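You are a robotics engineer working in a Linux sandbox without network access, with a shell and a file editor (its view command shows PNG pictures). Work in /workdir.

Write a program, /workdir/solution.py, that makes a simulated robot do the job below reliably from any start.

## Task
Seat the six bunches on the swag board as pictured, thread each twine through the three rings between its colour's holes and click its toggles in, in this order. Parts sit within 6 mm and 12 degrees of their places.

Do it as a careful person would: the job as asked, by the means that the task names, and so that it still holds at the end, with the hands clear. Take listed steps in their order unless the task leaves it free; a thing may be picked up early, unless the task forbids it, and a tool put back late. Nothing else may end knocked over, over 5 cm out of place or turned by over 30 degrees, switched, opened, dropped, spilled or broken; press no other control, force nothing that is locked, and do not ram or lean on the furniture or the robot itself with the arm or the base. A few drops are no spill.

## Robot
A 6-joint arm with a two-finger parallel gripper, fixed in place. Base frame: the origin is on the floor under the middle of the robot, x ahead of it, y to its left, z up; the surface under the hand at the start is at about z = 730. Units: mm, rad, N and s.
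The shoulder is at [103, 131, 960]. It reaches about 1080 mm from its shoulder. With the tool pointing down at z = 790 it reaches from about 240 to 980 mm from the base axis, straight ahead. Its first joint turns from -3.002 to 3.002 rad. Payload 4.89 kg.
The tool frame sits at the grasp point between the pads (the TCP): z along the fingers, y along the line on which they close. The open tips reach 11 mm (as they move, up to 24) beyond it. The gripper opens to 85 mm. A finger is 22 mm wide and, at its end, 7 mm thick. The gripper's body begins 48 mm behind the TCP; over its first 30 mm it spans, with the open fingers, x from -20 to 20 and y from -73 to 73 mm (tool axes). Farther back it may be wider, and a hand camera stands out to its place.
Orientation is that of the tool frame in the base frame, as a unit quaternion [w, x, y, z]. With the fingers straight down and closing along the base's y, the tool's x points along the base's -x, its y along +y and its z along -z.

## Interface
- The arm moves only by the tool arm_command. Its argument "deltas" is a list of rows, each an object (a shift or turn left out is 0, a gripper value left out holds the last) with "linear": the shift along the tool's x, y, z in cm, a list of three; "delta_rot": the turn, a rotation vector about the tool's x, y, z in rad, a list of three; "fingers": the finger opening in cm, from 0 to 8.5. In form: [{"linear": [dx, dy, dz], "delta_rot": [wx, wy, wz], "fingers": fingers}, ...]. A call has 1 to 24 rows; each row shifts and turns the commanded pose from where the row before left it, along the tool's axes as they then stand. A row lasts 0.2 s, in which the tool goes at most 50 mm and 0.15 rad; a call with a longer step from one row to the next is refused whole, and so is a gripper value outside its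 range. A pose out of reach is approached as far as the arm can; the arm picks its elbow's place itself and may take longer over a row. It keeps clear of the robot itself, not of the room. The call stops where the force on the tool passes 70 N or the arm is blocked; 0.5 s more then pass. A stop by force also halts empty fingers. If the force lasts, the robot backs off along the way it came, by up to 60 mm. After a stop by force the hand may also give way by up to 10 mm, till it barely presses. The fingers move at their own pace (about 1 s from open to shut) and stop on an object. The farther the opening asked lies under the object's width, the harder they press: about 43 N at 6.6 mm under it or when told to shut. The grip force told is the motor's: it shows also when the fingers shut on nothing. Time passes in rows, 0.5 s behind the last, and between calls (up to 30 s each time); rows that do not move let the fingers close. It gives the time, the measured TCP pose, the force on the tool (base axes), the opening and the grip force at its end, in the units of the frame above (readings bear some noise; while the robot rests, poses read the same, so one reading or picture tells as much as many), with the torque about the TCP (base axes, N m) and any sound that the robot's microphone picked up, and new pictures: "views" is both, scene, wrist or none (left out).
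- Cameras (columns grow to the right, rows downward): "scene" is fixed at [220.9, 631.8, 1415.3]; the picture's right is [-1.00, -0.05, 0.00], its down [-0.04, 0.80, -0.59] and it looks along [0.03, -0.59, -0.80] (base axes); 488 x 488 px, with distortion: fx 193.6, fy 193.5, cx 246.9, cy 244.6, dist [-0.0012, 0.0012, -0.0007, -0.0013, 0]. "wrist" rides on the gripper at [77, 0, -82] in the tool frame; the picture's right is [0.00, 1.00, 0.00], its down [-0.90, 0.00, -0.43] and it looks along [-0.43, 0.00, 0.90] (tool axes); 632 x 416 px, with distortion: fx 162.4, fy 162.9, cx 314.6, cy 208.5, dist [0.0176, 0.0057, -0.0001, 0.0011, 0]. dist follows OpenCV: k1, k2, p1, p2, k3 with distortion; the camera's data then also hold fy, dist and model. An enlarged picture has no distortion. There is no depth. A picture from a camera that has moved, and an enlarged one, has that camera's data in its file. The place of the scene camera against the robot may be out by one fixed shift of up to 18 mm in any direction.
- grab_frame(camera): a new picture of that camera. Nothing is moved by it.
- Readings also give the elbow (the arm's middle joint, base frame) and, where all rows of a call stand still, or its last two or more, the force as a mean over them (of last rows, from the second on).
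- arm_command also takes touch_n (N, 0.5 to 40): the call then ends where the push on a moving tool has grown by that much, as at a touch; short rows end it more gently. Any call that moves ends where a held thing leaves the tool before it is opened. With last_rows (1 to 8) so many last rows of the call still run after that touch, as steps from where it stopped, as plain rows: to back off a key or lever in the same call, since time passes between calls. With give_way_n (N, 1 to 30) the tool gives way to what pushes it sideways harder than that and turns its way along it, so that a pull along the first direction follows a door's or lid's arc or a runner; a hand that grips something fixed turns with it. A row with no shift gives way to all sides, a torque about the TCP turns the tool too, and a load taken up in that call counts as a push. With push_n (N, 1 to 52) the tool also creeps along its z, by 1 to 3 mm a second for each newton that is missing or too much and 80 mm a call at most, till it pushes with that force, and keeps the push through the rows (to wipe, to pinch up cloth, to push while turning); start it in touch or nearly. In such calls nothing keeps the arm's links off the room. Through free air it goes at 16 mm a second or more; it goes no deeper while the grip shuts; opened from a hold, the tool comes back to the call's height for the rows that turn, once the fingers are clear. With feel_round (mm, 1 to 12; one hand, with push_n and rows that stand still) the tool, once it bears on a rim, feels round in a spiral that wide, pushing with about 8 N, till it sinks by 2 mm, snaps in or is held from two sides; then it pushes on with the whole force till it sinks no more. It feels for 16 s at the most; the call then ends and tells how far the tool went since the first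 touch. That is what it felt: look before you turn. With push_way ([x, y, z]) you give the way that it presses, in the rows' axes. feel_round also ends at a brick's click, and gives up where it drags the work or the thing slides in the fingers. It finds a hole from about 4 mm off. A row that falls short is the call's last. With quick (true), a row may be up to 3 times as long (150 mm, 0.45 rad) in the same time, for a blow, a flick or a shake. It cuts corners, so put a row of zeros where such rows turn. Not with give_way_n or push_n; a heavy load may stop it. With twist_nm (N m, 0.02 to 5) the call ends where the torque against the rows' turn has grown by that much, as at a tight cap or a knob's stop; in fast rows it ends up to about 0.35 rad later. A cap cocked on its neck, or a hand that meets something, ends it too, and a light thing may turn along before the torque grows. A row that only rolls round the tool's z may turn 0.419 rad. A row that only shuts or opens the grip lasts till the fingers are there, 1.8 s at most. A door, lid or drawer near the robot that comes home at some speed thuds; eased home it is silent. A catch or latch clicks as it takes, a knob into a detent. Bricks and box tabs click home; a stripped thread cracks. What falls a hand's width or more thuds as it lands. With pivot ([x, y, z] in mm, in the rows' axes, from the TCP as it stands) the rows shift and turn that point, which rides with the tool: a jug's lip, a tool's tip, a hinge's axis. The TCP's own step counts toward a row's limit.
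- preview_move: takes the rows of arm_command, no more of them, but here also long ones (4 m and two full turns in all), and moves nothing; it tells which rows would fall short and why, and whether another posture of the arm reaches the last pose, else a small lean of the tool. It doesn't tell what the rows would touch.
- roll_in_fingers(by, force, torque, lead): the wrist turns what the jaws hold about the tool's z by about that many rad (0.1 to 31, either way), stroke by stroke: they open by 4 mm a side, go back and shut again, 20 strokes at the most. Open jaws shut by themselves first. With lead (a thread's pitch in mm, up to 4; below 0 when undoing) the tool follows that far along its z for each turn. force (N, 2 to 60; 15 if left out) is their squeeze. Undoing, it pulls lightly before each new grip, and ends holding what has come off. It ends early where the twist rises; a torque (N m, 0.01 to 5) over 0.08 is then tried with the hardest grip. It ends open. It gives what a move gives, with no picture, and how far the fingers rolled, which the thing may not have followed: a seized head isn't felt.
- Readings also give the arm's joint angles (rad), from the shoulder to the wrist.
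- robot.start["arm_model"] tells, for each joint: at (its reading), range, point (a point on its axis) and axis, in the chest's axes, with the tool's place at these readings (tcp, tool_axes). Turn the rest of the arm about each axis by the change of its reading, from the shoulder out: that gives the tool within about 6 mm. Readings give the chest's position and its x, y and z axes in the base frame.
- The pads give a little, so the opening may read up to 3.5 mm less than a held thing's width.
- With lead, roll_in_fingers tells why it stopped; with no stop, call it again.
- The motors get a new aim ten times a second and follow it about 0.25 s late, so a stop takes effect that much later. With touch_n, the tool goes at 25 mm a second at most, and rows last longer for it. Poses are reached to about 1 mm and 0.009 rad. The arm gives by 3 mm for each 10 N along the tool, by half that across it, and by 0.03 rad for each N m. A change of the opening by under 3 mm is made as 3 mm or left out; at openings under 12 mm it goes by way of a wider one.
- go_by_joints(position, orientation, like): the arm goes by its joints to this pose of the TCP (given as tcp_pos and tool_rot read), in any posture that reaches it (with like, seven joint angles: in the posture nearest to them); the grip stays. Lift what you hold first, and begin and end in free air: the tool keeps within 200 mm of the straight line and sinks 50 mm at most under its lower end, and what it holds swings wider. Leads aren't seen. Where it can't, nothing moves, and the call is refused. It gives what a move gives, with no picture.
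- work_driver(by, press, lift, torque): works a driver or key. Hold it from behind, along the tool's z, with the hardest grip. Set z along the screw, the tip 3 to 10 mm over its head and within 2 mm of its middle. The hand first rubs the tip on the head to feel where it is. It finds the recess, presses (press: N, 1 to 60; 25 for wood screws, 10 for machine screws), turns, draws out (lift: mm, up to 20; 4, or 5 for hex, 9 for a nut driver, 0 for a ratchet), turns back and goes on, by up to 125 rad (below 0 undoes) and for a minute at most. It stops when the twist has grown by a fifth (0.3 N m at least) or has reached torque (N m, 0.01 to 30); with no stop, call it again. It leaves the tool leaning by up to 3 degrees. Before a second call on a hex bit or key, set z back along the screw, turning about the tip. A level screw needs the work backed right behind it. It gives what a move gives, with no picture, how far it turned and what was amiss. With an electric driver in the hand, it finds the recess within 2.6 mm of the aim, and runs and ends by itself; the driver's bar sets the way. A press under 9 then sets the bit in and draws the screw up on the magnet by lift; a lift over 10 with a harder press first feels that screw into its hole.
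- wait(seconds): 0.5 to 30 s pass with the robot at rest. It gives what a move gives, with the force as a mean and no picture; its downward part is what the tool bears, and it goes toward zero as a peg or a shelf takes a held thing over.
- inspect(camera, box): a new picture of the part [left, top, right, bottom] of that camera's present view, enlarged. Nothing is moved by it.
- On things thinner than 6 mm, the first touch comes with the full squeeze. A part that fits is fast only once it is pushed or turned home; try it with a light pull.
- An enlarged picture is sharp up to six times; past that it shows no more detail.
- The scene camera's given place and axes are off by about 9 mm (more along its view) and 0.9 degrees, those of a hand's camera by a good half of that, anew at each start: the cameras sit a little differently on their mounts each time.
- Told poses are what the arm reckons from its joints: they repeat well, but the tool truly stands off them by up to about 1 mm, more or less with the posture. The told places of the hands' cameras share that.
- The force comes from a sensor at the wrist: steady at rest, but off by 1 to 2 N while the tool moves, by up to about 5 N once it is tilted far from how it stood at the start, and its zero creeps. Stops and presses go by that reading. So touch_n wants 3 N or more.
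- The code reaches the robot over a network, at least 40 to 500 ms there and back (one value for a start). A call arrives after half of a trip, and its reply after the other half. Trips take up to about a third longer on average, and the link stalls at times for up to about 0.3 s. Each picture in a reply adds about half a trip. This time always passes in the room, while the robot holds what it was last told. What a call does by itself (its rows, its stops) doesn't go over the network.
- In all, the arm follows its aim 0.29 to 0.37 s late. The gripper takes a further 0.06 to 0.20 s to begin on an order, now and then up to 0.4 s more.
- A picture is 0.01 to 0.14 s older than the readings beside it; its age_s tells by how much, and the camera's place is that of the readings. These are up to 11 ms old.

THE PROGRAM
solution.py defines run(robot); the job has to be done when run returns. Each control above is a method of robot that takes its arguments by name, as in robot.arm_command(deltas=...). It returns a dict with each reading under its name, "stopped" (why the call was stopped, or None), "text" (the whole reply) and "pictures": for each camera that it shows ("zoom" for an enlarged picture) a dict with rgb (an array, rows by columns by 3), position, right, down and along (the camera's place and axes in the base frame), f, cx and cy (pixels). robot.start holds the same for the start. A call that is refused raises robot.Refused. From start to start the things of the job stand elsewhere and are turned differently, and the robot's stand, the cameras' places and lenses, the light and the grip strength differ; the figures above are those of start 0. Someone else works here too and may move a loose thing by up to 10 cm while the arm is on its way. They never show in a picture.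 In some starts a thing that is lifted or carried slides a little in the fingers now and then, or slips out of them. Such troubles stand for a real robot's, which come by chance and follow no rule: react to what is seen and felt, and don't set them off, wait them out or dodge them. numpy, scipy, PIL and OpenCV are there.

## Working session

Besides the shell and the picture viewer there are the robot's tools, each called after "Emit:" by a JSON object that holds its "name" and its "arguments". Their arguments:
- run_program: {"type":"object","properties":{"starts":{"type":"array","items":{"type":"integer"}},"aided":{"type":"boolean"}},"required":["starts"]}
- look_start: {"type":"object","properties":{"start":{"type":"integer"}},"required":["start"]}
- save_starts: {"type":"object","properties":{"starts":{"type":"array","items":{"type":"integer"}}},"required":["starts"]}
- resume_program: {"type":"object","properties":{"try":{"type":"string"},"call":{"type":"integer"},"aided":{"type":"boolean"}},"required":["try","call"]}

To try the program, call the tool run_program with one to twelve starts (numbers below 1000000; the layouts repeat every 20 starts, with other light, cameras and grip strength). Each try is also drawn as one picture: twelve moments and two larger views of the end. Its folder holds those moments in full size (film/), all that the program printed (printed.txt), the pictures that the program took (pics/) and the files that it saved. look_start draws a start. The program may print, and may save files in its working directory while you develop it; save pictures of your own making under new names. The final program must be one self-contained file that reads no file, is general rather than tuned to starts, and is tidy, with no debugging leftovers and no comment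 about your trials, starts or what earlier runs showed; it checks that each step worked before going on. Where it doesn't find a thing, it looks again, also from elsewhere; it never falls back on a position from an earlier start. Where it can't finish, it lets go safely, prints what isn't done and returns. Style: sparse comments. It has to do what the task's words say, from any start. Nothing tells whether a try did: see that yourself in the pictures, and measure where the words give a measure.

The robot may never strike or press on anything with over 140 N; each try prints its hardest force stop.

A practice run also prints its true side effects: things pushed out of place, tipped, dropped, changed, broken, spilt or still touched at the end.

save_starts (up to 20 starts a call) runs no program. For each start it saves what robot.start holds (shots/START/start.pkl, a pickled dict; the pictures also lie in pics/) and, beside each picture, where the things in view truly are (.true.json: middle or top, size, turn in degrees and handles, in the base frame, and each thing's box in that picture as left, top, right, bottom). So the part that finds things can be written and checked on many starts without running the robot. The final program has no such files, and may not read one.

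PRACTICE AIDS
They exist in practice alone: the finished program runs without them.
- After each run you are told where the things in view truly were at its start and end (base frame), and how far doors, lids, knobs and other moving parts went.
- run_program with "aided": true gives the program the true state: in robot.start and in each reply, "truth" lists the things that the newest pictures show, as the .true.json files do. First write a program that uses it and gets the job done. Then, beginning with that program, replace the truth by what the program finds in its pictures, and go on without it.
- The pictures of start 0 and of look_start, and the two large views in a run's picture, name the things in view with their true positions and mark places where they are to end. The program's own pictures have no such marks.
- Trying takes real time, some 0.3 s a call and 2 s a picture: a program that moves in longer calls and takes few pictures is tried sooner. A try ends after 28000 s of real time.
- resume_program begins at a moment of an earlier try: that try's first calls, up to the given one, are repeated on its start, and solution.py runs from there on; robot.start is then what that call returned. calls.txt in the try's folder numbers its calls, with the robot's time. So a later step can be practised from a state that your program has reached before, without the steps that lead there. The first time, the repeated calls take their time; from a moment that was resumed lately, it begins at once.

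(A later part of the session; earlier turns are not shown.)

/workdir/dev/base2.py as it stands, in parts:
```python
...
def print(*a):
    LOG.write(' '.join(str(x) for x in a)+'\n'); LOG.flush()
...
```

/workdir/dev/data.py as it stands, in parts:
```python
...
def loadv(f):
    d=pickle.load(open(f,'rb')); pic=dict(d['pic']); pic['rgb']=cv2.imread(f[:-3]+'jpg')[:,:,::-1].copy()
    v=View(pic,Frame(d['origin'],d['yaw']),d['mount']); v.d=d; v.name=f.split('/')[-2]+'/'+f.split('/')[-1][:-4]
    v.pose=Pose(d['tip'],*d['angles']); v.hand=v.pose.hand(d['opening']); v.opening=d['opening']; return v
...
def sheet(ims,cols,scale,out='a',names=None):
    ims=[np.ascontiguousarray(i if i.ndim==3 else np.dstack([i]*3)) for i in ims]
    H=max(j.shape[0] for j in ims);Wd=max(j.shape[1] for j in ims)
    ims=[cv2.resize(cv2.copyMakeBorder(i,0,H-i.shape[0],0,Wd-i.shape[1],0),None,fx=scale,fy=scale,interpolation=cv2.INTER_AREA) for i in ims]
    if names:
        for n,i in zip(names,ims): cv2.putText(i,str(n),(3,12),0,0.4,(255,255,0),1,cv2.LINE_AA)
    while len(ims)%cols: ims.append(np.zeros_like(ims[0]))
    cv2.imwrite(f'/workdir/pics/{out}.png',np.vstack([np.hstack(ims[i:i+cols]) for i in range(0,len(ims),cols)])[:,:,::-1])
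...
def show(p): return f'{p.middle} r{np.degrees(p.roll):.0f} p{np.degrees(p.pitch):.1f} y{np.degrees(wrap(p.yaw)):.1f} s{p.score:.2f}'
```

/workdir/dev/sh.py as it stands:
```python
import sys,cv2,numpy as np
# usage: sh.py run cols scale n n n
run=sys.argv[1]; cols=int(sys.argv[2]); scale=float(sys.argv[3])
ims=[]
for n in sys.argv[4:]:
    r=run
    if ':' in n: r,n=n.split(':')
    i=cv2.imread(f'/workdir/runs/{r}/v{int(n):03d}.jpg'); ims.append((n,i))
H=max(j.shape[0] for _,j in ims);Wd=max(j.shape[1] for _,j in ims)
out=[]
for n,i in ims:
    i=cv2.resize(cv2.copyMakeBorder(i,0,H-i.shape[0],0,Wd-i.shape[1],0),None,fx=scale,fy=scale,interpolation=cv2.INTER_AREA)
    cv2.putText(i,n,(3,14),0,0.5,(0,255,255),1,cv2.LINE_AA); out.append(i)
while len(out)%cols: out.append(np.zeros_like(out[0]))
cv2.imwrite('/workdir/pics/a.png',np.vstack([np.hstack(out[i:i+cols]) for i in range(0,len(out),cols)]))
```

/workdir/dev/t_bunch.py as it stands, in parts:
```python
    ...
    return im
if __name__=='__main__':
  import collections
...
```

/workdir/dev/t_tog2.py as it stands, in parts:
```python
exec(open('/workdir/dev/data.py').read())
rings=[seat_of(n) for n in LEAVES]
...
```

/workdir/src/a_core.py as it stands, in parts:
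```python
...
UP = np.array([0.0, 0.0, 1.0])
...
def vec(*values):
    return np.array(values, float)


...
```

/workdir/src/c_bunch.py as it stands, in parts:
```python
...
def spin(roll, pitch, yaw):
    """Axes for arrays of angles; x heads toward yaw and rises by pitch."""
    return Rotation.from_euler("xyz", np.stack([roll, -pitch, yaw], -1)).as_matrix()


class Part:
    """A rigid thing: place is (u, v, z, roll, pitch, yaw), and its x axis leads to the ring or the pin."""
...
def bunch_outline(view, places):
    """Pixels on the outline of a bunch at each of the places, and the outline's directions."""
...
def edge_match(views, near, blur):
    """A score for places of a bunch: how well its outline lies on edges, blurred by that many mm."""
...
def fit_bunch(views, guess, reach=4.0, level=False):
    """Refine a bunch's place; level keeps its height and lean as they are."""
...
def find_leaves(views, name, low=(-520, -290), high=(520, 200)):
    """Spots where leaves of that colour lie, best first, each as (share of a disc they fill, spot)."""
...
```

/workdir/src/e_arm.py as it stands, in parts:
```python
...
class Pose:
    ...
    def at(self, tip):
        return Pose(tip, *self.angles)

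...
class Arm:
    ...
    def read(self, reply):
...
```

```bash
cd /workdir && grep -n -E '^[^#]|look' runs/029_start21/log.txt | sed -n '/DROP/,$p' | dev/f 170 | head -70; ls runs/029_start21 | grep -v '^v' 
```

```text
93:DROP at [-245.7 -25.7 65.1] [90.1 0.1 0. ] work/seat_all/g/seat/g/place_bunch
100:#78 look v027 work/seat_all/g/seat/g/measure_bunch/look_at
102:#80 look v028 work/seat_all/g/seat/g/measure_bunch/look_at
103:<< #80 measure_bunch = None
104:>> #80 find_bunch red
106:#82 look v029 work/seat_all/g/seat/g/find_bunch/bunch_at/look_at
108:#84 look v030 eat_all/g/seat/g/find_bunch/bunch_at/g/measure_bunch/look_at
110:#86 look v031 eat_all/g/seat/g/find_bunch/bunch_at/g/measure_bunch/look_at
111:<< #86 measure_bunch = [-246.5 -21.5 17.8] r0 p-0.6 y90.2 s0.78 | berry err [-1.9 1.4 1.2] 0 0
112:<< #86 find_bunch = [-246.5 -21.5 17.8] r0 p-0.6 y90.2 s0.78 | berry err [-1.9 1.4 1.2] 0 0
113:>> #86 place_bunch red [-246.5 -21.5 17.8] r0 p-0.6 y90.2 s0.78
115:#88 look v032 work/seat_all/g/seat/g/place_bunch/_take2/g/take
118:<< #90 take = Hold([ 0.6 -0. 2.1],1)
121:DROP at [-170.5 52.6 65.6] [90.1 0.4 -0.3] work/seat_all/g/seat/g/place_bunch
128:#99 look v033 work/seat_all/g/seat/g/measure_bunch/look_at
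130:#101 look v034 work/seat_all/g/seat/g/measure_bunch/look_at
131:<< #101 measure_bunch = None
132:>> #101 find_bunch red
134:#103 look v035 work/seat_all/g/seat/g/find_bunch/bunch_at/look_at
136:#105 look v036 work/seat_all/g/seat/g/find_bunch/bunch_at/look_at
137:>> #105 survey
139:#107 look v037 work/seat_all/g/seat/g/find_bunch/g/survey
141:#109 look v038 work/seat_all/g/seat/g/find_bunch/g/survey
143:#111 look v039 work/seat_all/g/seat/g/find_bunch/bunch_at/look_at
145:#113 look v040 eat_all/g/seat/g/find_bunch/bunch_at/g/measure_bunch/look_at
147:#115 look v041 eat_all/g/seat/g/find_bunch/bunch_at/g/measure_bunch/look_at
148:<< #115 measure_bunch = None
150:#118 look v042 work/seat_all/g/seat/g/find_bunch/bunch_at/look_at
152:#121 look v043 eat_all/g/seat/g/find_bunch/bunch_at/g/measure_bunch/look_at
154:#123 look v044 eat_all/g/seat/g/find_bunch/bunch_at/g/measure_bunch/look_at
155:<< #123 measure_bunch = None
156:>> #123 survey -0.00
158:#125 look v045 work/seat_all/g/seat/g/find_bunch/g/survey
160:#127 look v046 work/seat_all/g/seat/g/find_bunch/g/survey
162:#129 look v047 work/seat_all/g/seat/g/find_bunch/bunch_at/look_at
164:#131 look v048 eat_all/g/seat/g/find_bunch/bunch_at/g/measure_bunch/look_at
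166:#133 look v049 eat_all/g/seat/g/find_bunch/bunch_at/g/measure_bunch/look_at
167:<< #133 measure_bunch = None
169:#136 look v050 work/seat_all/g/seat/g/find_bunch/bunch_at/look_at
171:#138 look v051 work/seat_all/g/seat/g/find_bunch/bunch_at/look_at
173:#140 look v052 work/seat_all/g/seat/g/find_bunch/bunch_at/look_at
174:>> #140 survey -40.00
176:#142 look v053 work/seat_all/g/seat/g/find_bunch/g/survey
178:#144 look v054 work/seat_all/g/seat/g/find_bunch/g/survey
180:#146 look v055 work/seat_all/g/seat/g/find_bunch/bunch_at/look_at
182:#148 look v056 eat_all/g/seat/g/find_bunch/bunch_at/g/measure_bunch/look_at
184:#150 look v057 eat_all/g/seat/g/find_bunch/bunch_at/g/measure_bunch/look_at
185:<< #150 measure_bunch = [-178.9 48.4 3.5] r22 p17.8 y105.0 s0.51 | bud err [ 17.7 -73. -29.4] 0 0
186:<< #150 find_bunch = [-178.9 48.4 3.5] r22 p17.8 y105.0 s0.51 | bud err [ 17.7 -73. -29.4] 0 0
187:>> #150 place_bunch red [-178.9 48.4 3.5] r22 p17.8 y105.0 s0.51
189:#152 look v058 work/seat_all/g/seat/g/place_bunch/_take2/g/take
192:<< #154 take = None
194:#156 look v059 work/seat_all/g/seat/g/measure_bunch/look_at
196:#158 look v060 work/seat_all/g/seat/g/measure_bunch/look_at
197:<< #158 measure_bunch = [-182.2 41. -2. ] r30 p37.4 y89.5 s0.54 | bud err [ 1.2 -73.9 -50.6] 0 0
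198:>> #158 place_bunch red [-182.2 41. -2. ] r30 p37.4 y89.5 s0.54
200:#160 look v061 work/seat_all/g/seat/g/place_bunch/_take2/g/take
203:<< #162 take = None
205:#164 look v062 work/seat_all/g/seat/g/measure_bunch/look_at
207:#166 look v063 work/seat_all/g/seat/g/measure_bunch/look_at
208:<< #166 measure_bunch = [-182.2 36.9 0. ] r27 p38.7 y96.0 s0.55 | bud err [ 5.7 -77.1 -49.5] 0 0
209:>> #166 place_bunch red [-182.2 36.9 0. ] r27 p38.7 y96.0 s0.55
211:#168 look v064 work/seat_all/g/seat/g/place_bunch/_take2/g/take
214:<< #170 take = None
216:#172 look v065 work/seat_all/g/seat/g/measure_bunch/look_at
218:#174 look v066 work/seat_all/g/seat/g/measure_bunch/look_at
219:<< #174 measure_bunch = [-179.1 38.8 -5.6] r31 p49.2 y86.6 s0.58 | bud err [ 3.4 -69.5 -61.9] 0 0
220:>> #174 place_bunch red [-179.1 38.8 -5.6] r31 p49.2 y86.6 s0.58
222:#176 look v067 work/seat_all/g/seat/g/place_bunch/_take2/g/take
225:<< #178 take = None
calls.txt
film
film.png
log.txt
pics
printed.txt
solution.py
```

```bash
cd /workdir && grep -n -E '^[^#]|look|STOP' runs/029_start22/log.txt | dev/f 170 | tail -75 | cut -c1-170
```

```text
206:#156 look v053 work/seat_all/g/seat/g/find_bunch/bunch_at/look_at
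208:#158 look v054 eat_all/g/seat/g/find_bunch/bunch_at/g/measure_bunch/look_at
210:#160 look v055 eat_all/g/seat/g/find_bunch/bunch_at/g/measure_bunch/look_at
211:<< #160 measure_bunch = [ 52.8 -43.1 18. ] r0 p-0.0 y90.1 s0.80 | eucalyptus err [-0.9 1.1 1.1] 0 0
212:<< #160 find_bunch = [ 52.8 -43.1 18. ] r0 p-0.0 y90.1 s0.80 | eucalyptus err [-0.9 1.1 1.1] 0 0
213:>> #160 place_bunch black [ 52.8 -43.1 18. ] r0 p-0.0 y90.1 s0.80
215:#162 look v056 work/seat_all/g/seat/g/place_bunch/_take2/g/take
218:<< #164 take = Hold([-0.1 -0. 2.2],0)
221:DROP at [ 95.3 -10.2 65.7] [90. 0. 0.] work/seat_all/g/seat/g/place_bunch
228:#173 look v057 work/seat_all/g/seat/g/measure_bunch/look_at
230:#175 look v058 work/seat_all/g/seat/g/measure_bunch/look_at
231:<< #175 measure_bunch = None
232:>> #175 find_bunch black
234:#177 look v059 work/seat_all/g/seat/g/find_bunch/bunch_at/look_at
236:#179 look v060 eat_all/g/seat/g/find_bunch/bunch_at/g/measure_bunch/look_at
238:#181 look v061 eat_all/g/seat/g/find_bunch/bunch_at/g/measure_bunch/look_at
239:<< #181 measure_bunch = [91.5 -5.2 20.2] r-0 p0.7 y91.6 s0.79 | eucalyptus err [-0.4 0.9 1.7] 2 1
240:<< #181 find_bunch = [91.5 -5.2 20.2] r-0 p0.7 y91.6 s0.79 | eucalyptus err [-0.4 0.9 1.7] 2 1
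241:>> #181 place_bunch black [91.5 -5.2 20.2] r-0 p0.7 y91.6 s0.79
243:#183 look v062 work/seat_all/g/seat/g/place_bunch/_take2/g/take
246:<< #185 take = Hold([-0.3 -0. 1.8],-1)
248:#187 move [275. 128.3 65.6] [90. -1. 0.] err [-15. -9.7 -1. ] F [-0.4 -0.1 -0.4] o 0.0 STOP row 8: LOST
252:#191 look v063 work/seat_all/g/seat/g/measure_bunch/look_at
254:#193 look v064 work/seat_all/g/seat/g/measure_bunch/look_at
255:<< #193 measure_bunch = None
256:>> #193 find_bunch black
258:#195 look v065 work/seat_all/g/seat/g/find_bunch/bunch_at/look_at
260:#197 look v066 eat_all/g/seat/g/find_bunch/bunch_at/g/measure_bunch/look_at
262:#199 look v067 eat_all/g/seat/g/find_bunch/bunch_at/g/measure_bunch/look_at
263:<< #199 measure_bunch = None
265:#201 look v068 work/seat_all/g/seat/g/find_bunch/bunch_at/look_at
267:#203 look v069 eat_all/g/seat/g/find_bunch/bunch_at/g/measure_bunch/look_at
269:#205 look v070 eat_all/g/seat/g/find_bunch/bunch_at/g/measure_bunch/look_at
270:<< #205 measure_bunch = None
271:>> #205 survey
273:#207 look v071 work/seat_all/g/seat/g/find_bunch/g/survey
275:#209 look v072 work/seat_all/g/seat/g/find_bunch/g/survey
277:#211 look v073 work/seat_all/g/seat/g/find_bunch/bunch_at/look_at
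279:#213 look v074 eat_all/g/seat/g/find_bunch/bunch_at/g/measure_bunch/look_at
281:#215 look v075 eat_all/g/seat/g/find_bunch/bunch_at/g/measure_bunch/look_at
282:<< #215 measure_bunch = None
284:#217 look v076 work/seat_all/g/seat/g/find_bunch/bunch_at/look_at
286:#219 look v077 eat_all/g/seat/g/find_bunch/bunch_at/g/measure_bunch/look_at
288:#221 look v078 eat_all/g/seat/g/find_bunch/bunch_at/g/measure_bunch/look_at
289:<< #221 measure_bunch = None
290:>> #221 survey -0.00
292:#223 look v079 work/seat_all/g/seat/g/find_bunch/g/survey
294:#225 look v080 work/seat_all/g/seat/g/find_bunch/g/survey
296:#227 look v081 work/seat_all/g/seat/g/find_bunch/bunch_at/look_at
298:#229 look v082 eat_all/g/seat/g/find_bunch/bunch_at/g/measure_bunch/look_at
300:#231 look v083 eat_all/g/seat/g/find_bunch/bunch_at/g/measure_bunch/look_at
301:<< #231 measure_bunch = None
303:#233 look v084 work/seat_all/g/seat/g/find_bunch/bunch_at/look_at
305:#235 look v085 eat_all/g/seat/g/find_bunch/bunch_at/g/measure_bunch/look_at
307:#237 look v086 eat_all/g/seat/g/find_bunch/bunch_at/g/measure_bunch/look_at
308:<< #237 measure_bunch = None
309:>> #237 survey -40.00
311:#239 look v087 work/seat_all/g/seat/g/find_bunch/g/survey
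313:#241 look v088 work/seat_all/g/seat/g/find_bunch/g/survey
315:#243 look v089 work/seat_all/g/seat/g/find_bunch/bunch_at/look_at
317:#245 look v090 eat_all/g/seat/g/find_bunch/bunch_at/g/measure_bunch/look_at
319:#247 look v091 eat_all/g/seat/g/find_bunch/bunch_at/g/measure_bunch/look_at
320:<< #247 measure_bunch = None
322:#249 look v092 work/seat_all/g/seat/g/find_bunch/bunch_at/look_at
324:#251 look v093 eat_all/g/seat/g/find_bunch/bunch_at/g/measure_bunch/look_at
326:#253 look v094 eat_all/g/seat/g/find_bunch/bunch_at/g/measure_bunch/look_at
327:<< #253 measure_bunch = None
328:>> #253 survey -80.00
330:#255 look v095 work/seat_all/g/seat/g/find_bunch/g/survey
332:#257 look v096 work/seat_all/g/seat/g/find_bunch/g/survey
334:FAILED ['seat the black bunch', 'thread the red twine', 'thread the blue twine', 'click in the outer red toggle', 'click in the inner red toggle', 'click in the inner
335:FRAME [402.14, -368.08, 742.06] 45.0096483194396 [-0.122, -2.116, -5.7004, -0.0019, -0.0024, 0.0024] cpu 42.424649748
337:#260 look v097 
339:#262 look v098 
340:END [('willow', ([-274.4, 75.2, 16.9]), 0, 0), ('bud', ([-184.6, 74.4, 16.9]), 0, 0), ('berry', ([-94.8, 75.1, 16.9]), 0, 0), ('fern', ([95.4, 75.8, 16.9]), 0, 0), ('
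```

```bash
cd /workdir && python3 dev/sh.py 029_start21 3 0.8 33 34 39 029_start22:63 029_start22:64 029_start22:65
```

```text
(no output)
```

View /workdir/pics/a.png

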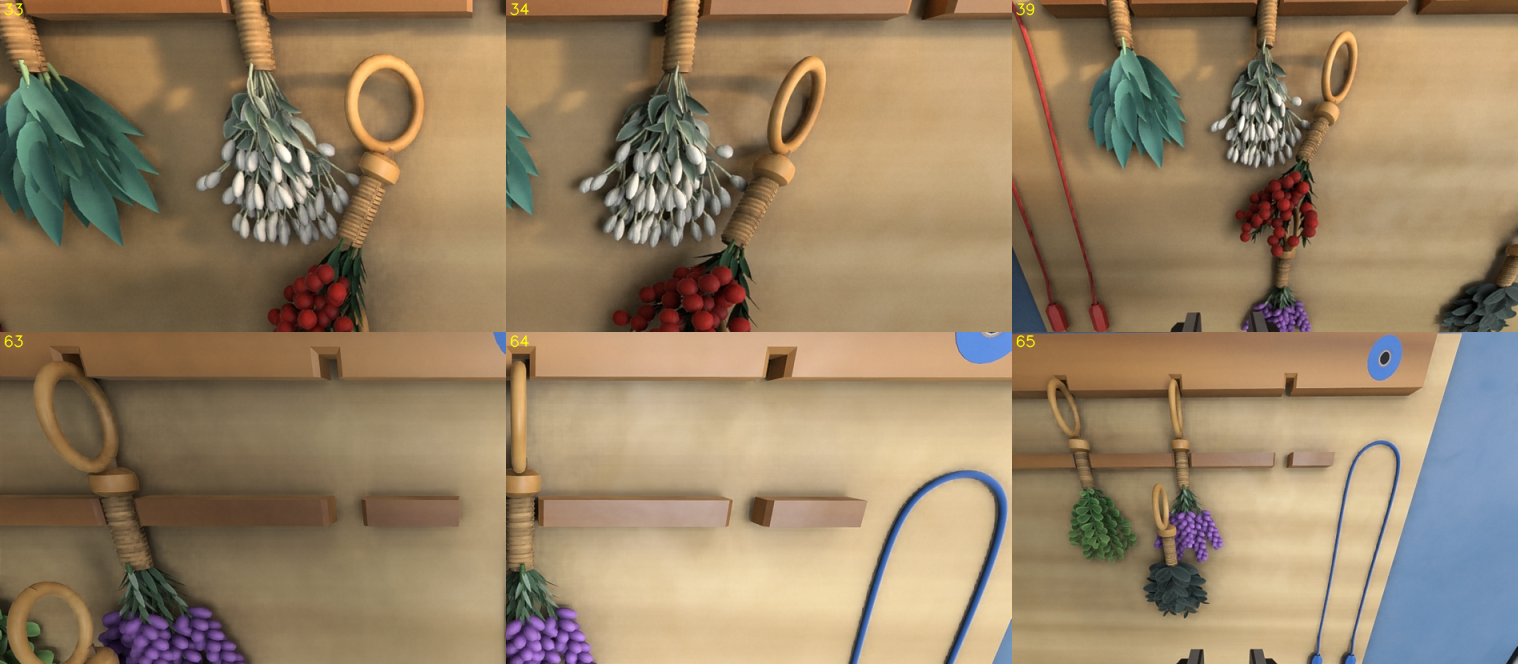

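```bash
cd /workdir && cat > dev/t_b3.py <<'EOF'
exec(open('/workdir/dev/data.py').read())
def drawb(v,b,img=None,col=(0,255,0)):
    img=v.rgb.copy() if img is None else img
    px,_=bunch_outline(v,b.place[None])
    for p in px[0]: cv2.circle(img,tuple(np.int32(p*8)),8,col,-1,cv2.LINE_AA,3)
    return img
def wide(views,leaves,N=60000,seed=0,blur=3.0):
    random=np.random.default_rng(seed)
    roll,pitch,yaw,back,aside,rise=random.uniform((-1.6,-0.35,-np.pi,72,-12,0),(1.6,0.6,np.pi,106,12,25),(N,6)).T
    axes=spin(roll,pitch,yaw)
    mid=leaves+rise[:,None]*UP+(axes@np.c_[back,aside,0*back+6][...,None])[...,0]
    places=np.c_[mid,roll,pitch,yaw]
    places=places[(places[:,2]>3)&(places[:,2]<70)]
    sc=edge_match(views,leaves,blur)
    s=np.concatenate([sc(p) for p in np.array_split(places,len(places)//1000)])
    fits=[]
    while len(fits)<8:
        p=places[s.argmax()]; s0=s.max()
        s[(np.linalg.norm(places[:,:3]-p[:3],axis=1)<8)&(np.abs(places[:,3]-p[3])<0.6)]=-1
        fits.append((fit_bunch(views,Part(p),6.0),s0,len(fits)))
    return sorted(fits,key=lambda f:-f[0].score)
if __name__=='__main__':
  ims=[]
  for run,ns,name,spot in (('029_start21',(39,42),'red',(-170,-25,12)),('029_start22',(65,68),'black',(169,-30,12))):
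    vs=[loadv(f'/workdir/runs/{run}/v{n:03d}.pkl') for n in ns]
    spot=vec(*spot)
    print([t for t in vs[0].d['truth'] if t[0] in('berry','eucalyptus')])
    lv=find_leaves(vs,name,spot-70,spot+70); print(lv)
    for seed in range(3):
        t=time.time(); fs=wide(vs,lv[0][1],seed=seed); print(time.time()-t)
        for f,s0,i in fs[:4]: print('  ',show(f),f.at((-51.8,0,0)),round(s0,2),i)
    ims+=[drawb(v,fs[0][0]) for v in vs]
  sheet(ims,2,1.0)
EOF
python3 dev/t_b3.py
```

```text
[('berry', array([-159. ,   12.3,   24.1]), -12, 52), ('eucalyptus', array([ 54. , -95.6,  17.1]), 0, 0)]
[(np.float32(0.5560422), array([-172. ,  -25. ,   12.2]))]
3.3081107139587402
   [-135.8   59.4   10.9] r-51 p-14.0 y62.1 s0.55 [-159.4   15.    23.5] 0.57 7
   [-135.8   59.6   10.6] r-51 p-14.4 y62.0 s0.54 [-159.3   15.2   23.5] 0.64 2
   [-182.8   48.8    0.5] r-18 p-50.8 y90.1 s0.37 [-182.7   16.1   40.7] 0.6 5
   [-182.4   48.9   -1.9] r-14 p-39.0 y97.1 s0.36 [-177.4    9.    30.7] 0.61 3
3.7377500534057617
   [-135.6   59.8   10.2] r-51 p-14.7 y62.1 s0.54 [-159.    15.6   23.4] 0.62 2
   [-182.5   49.4    1.5] r-15 p-47.1 y89.0 s0.37 [-183.1   14.2   39.5] 0.58 7
   [-182.9   48.9    0.2] r-17 p-50.6 y90.5 s0.37 [-182.6   16.    40.3] 0.6 5
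   [-185.8   67.2   -1.4] r-15 p-36.5 y98.5 s0.35 [-179.6   26.    29.4] 0.67 0
4.000823020935059
   [-135.8   59.5   10.7] r-51 p-14.4 y62.0 s0.55 [-159.4   15.2   23.5] 0.65 1
   [-135.7   59.6   10.5] r-51 p-15.0 y61.8 s0.54 [-159.3   15.5   23.9] 0.63 2
   [-182.9   48.9    0.1] r-17 p-50.7 y90.6 s0.37 [-182.5   16.2   40.2] 0.61 3
   [-187.7   66.9    0.6] r-12 p-38.0 y103.8 s0.34 [-178.    27.3   32.6] 0.61 4
[('berry', array([-94.8,  75.1,  16.9]), 0, 0), ('eucalyptus', array([169.7,   5.8,  31.9]), -1, 13)]
[(np.float32(0.87980825), array([167. , -24. ,  12.2]))]
3.477782726287842
   [169.8  56.9  43.2] r-1 p13.4 y88.7 s0.61 [168.7   6.6  31.2] 0.53 2
   [169.7  57.   43.1] r-1 p13.6 y88.8 s0.61 [168.7   6.7  31. ] 0.49 7
   [169.7  57.1  42.8] r-2 p12.0 y89.1 s0.60 [168.9   6.4  32. ] 0.56 1
   [170.   56.9  43.8] r-1 p15.3 y88.1 s0.60 [168.3   7.   30.2] 0.59 0
3.24216890335083
   [169.6  57.   42.6] r-2 p11.7 y89.2 s0.61 [168.9   6.3  32.1] 0.59 0
   [169.6  57.2  42.4] r-1 p11.5 y89.4 s0.60 [169.    6.4  32.1] 0.5 7
   [169.4  57.1  42.2] r-2 p11.3 y89.3 s0.60 [168.9   6.3  32.1] 0.51 6
   [170.4  56.7  44.6] r-1 p14.5 y88.5 s0.59 [169.    6.6  31.7] 0.56 3
3.245025396347046
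   [169.6  57.1  42.7] r-1 p12.6 y89.1 s0.61 [168.8   6.6  31.4] 0.47 7
   [169.5  57.1  42.4] r-1 p12.0 y89.3 s0.60 [168.9   6.5  31.6] 0.58 2
   [169.3  57.3  41.6] r-2 p10.2 y89.6 s0.60 [168.9   6.3  32.5] 0.52 3
   [169.9  57.   43.5] r-1 p14.4 y88.4 s0.60 [168.5   6.8  30.7] 0.49 6
```

View /workdir/pics/a.png

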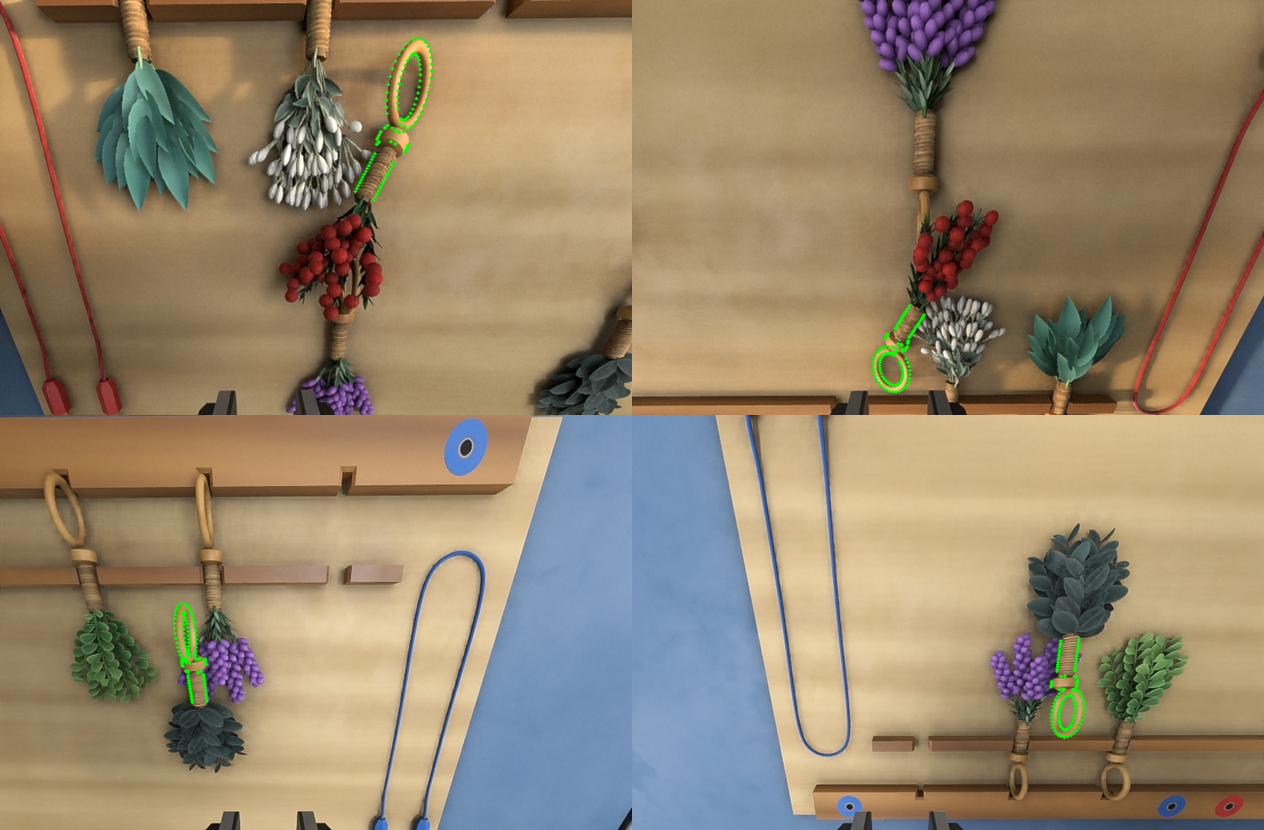

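```bash
cd /workdir && grep -n -E 'thread blue' runs/029_start34/log.txt; sed -n '/thread blue/,$p' runs/029_start34/log.txt | dev/f 160 | head -64 | cut -c1-160
```

```text
365:>> #287 thread blue
>> #287 thread blue
#288 move [294.6 -76.6 66. ] [-90. 0. 0.] err [0.4 0.3 0.4] F [-0.4 0.3 0.7] o 25.9 456.8
#289 look v087 work/g/thread/find_toggle/g/mt/look_at
#290 move [391.6 -76.7 66. ] [-90. 0. 0.] err [-0.3 -0.3 -0. ] F [-0.4 0.3 0.4] o 25.9 458.8
#291 look v088 work/g/thread/find_toggle/g/mt/look_at
<< #291 mt = [ 342.9 -134.1 6.5] r0 p0.0 y-90.0 s0.95 | blue e [-0.7 0.6 1.3] 0 90
>> #292 feed 2 [ 342.9 -134.1 6.5] r0 p0.0 y-90.0 s0.95 Pose([ 342.9 -123.6 2.8],[270. 0. 0.]) [275.1 128. 17.5] r0 p-0.3 y90.2 s0.76
#293 move [ 342.9 -123.6 48. ] [270. 0. 0.] err [-0.3 -0.3 0.1] F [-0.1 0.1 0.7] o 20.9 461.9
#294 look v089 work/g/thread/g/feed/take_toggle/_take2/g/take
#295 move [ 342.9 -123.6 2.8] [270. 0. 0.] err [-0.2 -0.3 0.7] F [-0.1 0.4 0.6] o 20.9 465.1
#296 fingers 0 14.8 29.5 F [-0.1 0.4 0.9]
<< #296 take = Hold([10.3 -0. -2.9],-0)
#297 move [ 342.8 -123.8 27. ] [-90. 0. 0.] err [-0.3 0.2 0.5] F [-0.1 0.4 0.2] o 14.8 468.1
#298 move [321.6 128.7 18.1] [-175. -0. 0.] err [ 0.6 -0.1 0.1] F [-0.1 0.1 0.7] o 15.1 472.8
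#299 move [290.6 128.7 18.1] [-175. -0. 0.] err [0.2 0.6 0.1] F [-0.1 0.2 0.1] o 14.8 475.2
#300 fingers 19.3 19.6 0.0 F [0.1 0.1 0.3]
#301 move [290.5 128.9 50. ] [-175. -0. -0.] err [0.1 0.8 0.2] F [-0.1 0.1 -0.1] o 19.6 478.1
#302 move [333.8 181.2 73.9] [-175. 0. 0.] err [-0.2 -0.4 0.1] F [0.1 0.1 0.2] o 25.6 479.7
#303 look v090 work/g/thread/find_toggle/g/mt/look_at
#304 move [342.4 89.5 73.9] [-175. 0. 0.] err [ 0.4 -0.8 -0.1] F [-0.1 0.4 0.3] o 25.6 481.7
#305 look v091 work/g/thread/find_toggle/g/mt/look_at
<< #305 mt = [279.7 129.5 11. ] r-8 p16.2 y-178.1 s0.95 | blue e [ 0.7 -0.2 0.1] -76 104
>> #305 draw 2 [279.7 129.5 11. ] r-8 p16.2 y-178.1 s0.95 [275.1 128. 17.5] r0 p-0.3 y90.2 s0.76 0.20
<< #306 best_grip = [Pose([251.7 130.5 14.6],[174.8 5.6 -23. ]), pin, 12.00]
#307 move [250.4 116.4 48. ] [175. 6. -23.] err [-0.2 0.3 0.3] F [-0.6 -0.2 1. ] o 11.5 486.0
#308 look v092 work/g/thread/g/draw/take_somehow/take_toggle/_take2/g/take
#309 move [251.7 130.5 14.6] [175. 6. -23.] err [ 1.2 -0.5 0.2] F [-1. -0.3 1.3] o 11.5 488.8
#310 fingers 0 0.0 24.1 F [-0.8 -0.1 1.3]
#311 fingers 12.0 12.1 0.1 F [-0.9 -0.2 1.2]
#312 move [250.4 116.4 48. ] [175. 6. -23.] err [ 0.5 -0.3 0.3] F [-0.7 -0.1 0.9] o 12.1 493.7
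<< #312 take = None
#313 move [335.9 179.3 66. ] [182. 0. 0.] err [ 0.1 -0.2 0.6] F [-0.4 0.2 0.3] o 25.9 496.1
#314 look v093 work/g/thread/find_toggle/g/mt/look_at
#315 move [346.7 75.7 66. ] [182. 0. 0.] err [-0.2 -0.3 -0.5] F [-0.1 0.4 0. ] o 25.9 498.2
#316 look v094 work/g/thread/find_toggle/g/mt/look_at
<< #316 mt = [283.1 124.8 10.4] r1 p25.9 y138.4 s0.96 | blue e [-0.2 -0.6 1.2] -91 115
>> #316 draw 2 [283.1 124.8 10.4] r1 p25.9 y138.4 s0.96 [275.1 128. 17.5] r0 p-0.3 y90.2 s0.76 0.20
>> #316 tow 2 [283.1 124.8 10.4] r1 p25.9 y138.4 s0.96 35.91
>> #316 roll_over 2 [283.1 124.8 10.4] r1 p25.9 y138.4 s0.96 [277.6 129.7 13.9]
>> #316 line_up 2 [283.1 124.8 10.4] r1 p25.9 y138.4 s0.96
>> #316 tow 2 [283.1 124.8 10.4] r1 p25.9 y138.4 s0.96 20
#317 move [358.3 122.2 66. ] [138. 0. 0.] err [ 0.3 -0.2 0.2] F [-0.2 0.1 0.2] o 25.9 504.8
#318 look v095 work/g/thread/find_toggle/g/mt/look_at
#319 move [295.4 49.1 66. ] [138. 0. 0.] err [-0.8 -0.3 -0.7] F [-0.1 0.5 0.4] o 25.9 506.8
#320 look v096 work/g/thread/find_toggle/g/mt/look_at
<< #320 mt = [282.6 124.7 10.4] r6 p26.0 y137.8 s0.96 | blue e [-0.7 -0.7 1.2] -91 115
>> #320 draw 2 [282.6 124.7 10.4] r6 p26.0 y137.8 s0.96 [275.1 128. 17.5] r0 p-0.3 y90.2 s0.76 -1.00
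>> #320 tow 2 [282.6 124.7 10.4] r6 p26.0 y137.8 s0.96 36.41
>> #320 roll_over 2 [282.6 124.7 10.4] r6 p26.0 y137.8 s0.96 [277.2 129.7 14. ]
>> #320 line_up 2 [282.6 124.7 10.4] r6 p26.0 y137.8 s0.96
>> #320 tow 2 [282.6 124.7 10.4] r6 p26.0 y137.8 s0.96 20
>> #320 tow 2 [282.6 124.7 10.4] r6 p26.0 y137.8 s0.96 36.41
>> #320 roll_over 2 [282.6 124.7 10.4] r6 p26.0 y137.8 s0.96 [277.2 129.7 14. ]
>> #320 line_up 2 [282.6 124.7 10.4] r6 p26.0 y137.8 s0.96
>> #320 tow 2 [282.6 124.7 10.4] r6 p26.0 y137.8 s0.96 20
#321 move [357.7 121.4 66. ] [138. 0. 0.] err [ 0.3 0.5 -0. ] F [-0.4 0.1 0.4] o 25.9 512.7
#322 look v097 work/g/thread/find_toggle/g/mt/look_at
#323 move [294.8 49. 66. ] [138. 0. 0.] err [-0. 0.4 0.1] F [-0.1 0.4 0.2] o 25.9 514.7
#324 look v098 work/g/thread/find_toggle/g/mt/look_at
<< #324 mt = [282.7 124.7 10.4] r6 p26.2 y137.8 s0.95 | blue e [-0.6 -0.7 1.3] -91 115
>> #324 draw 2 [282.7 124.7 10.4] r6 p26.2 y137.8 s0.95 [275.1 128. 17.5] r0 p-0.3 y90.2 s0.76 0.20
>> #324 tow 2 [282.7 124.7 10.4] r6 p26.2 y137.8 s0.95 36.30
>> #324 roll_over 2 [282.7 124.7 10.4] r6 p26.2 y137.8 s0.95 [277.3 129.6 14.1]
>> #324 line_up 2 [282.7 124.7 10.4] r6 p26.2 y137.8 s0.95
```

```bash
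cd /workdir && python3 dev/sh.py 029_start34 3 0.8 90 91 92 93 94 95
```

```text
(no output)
```

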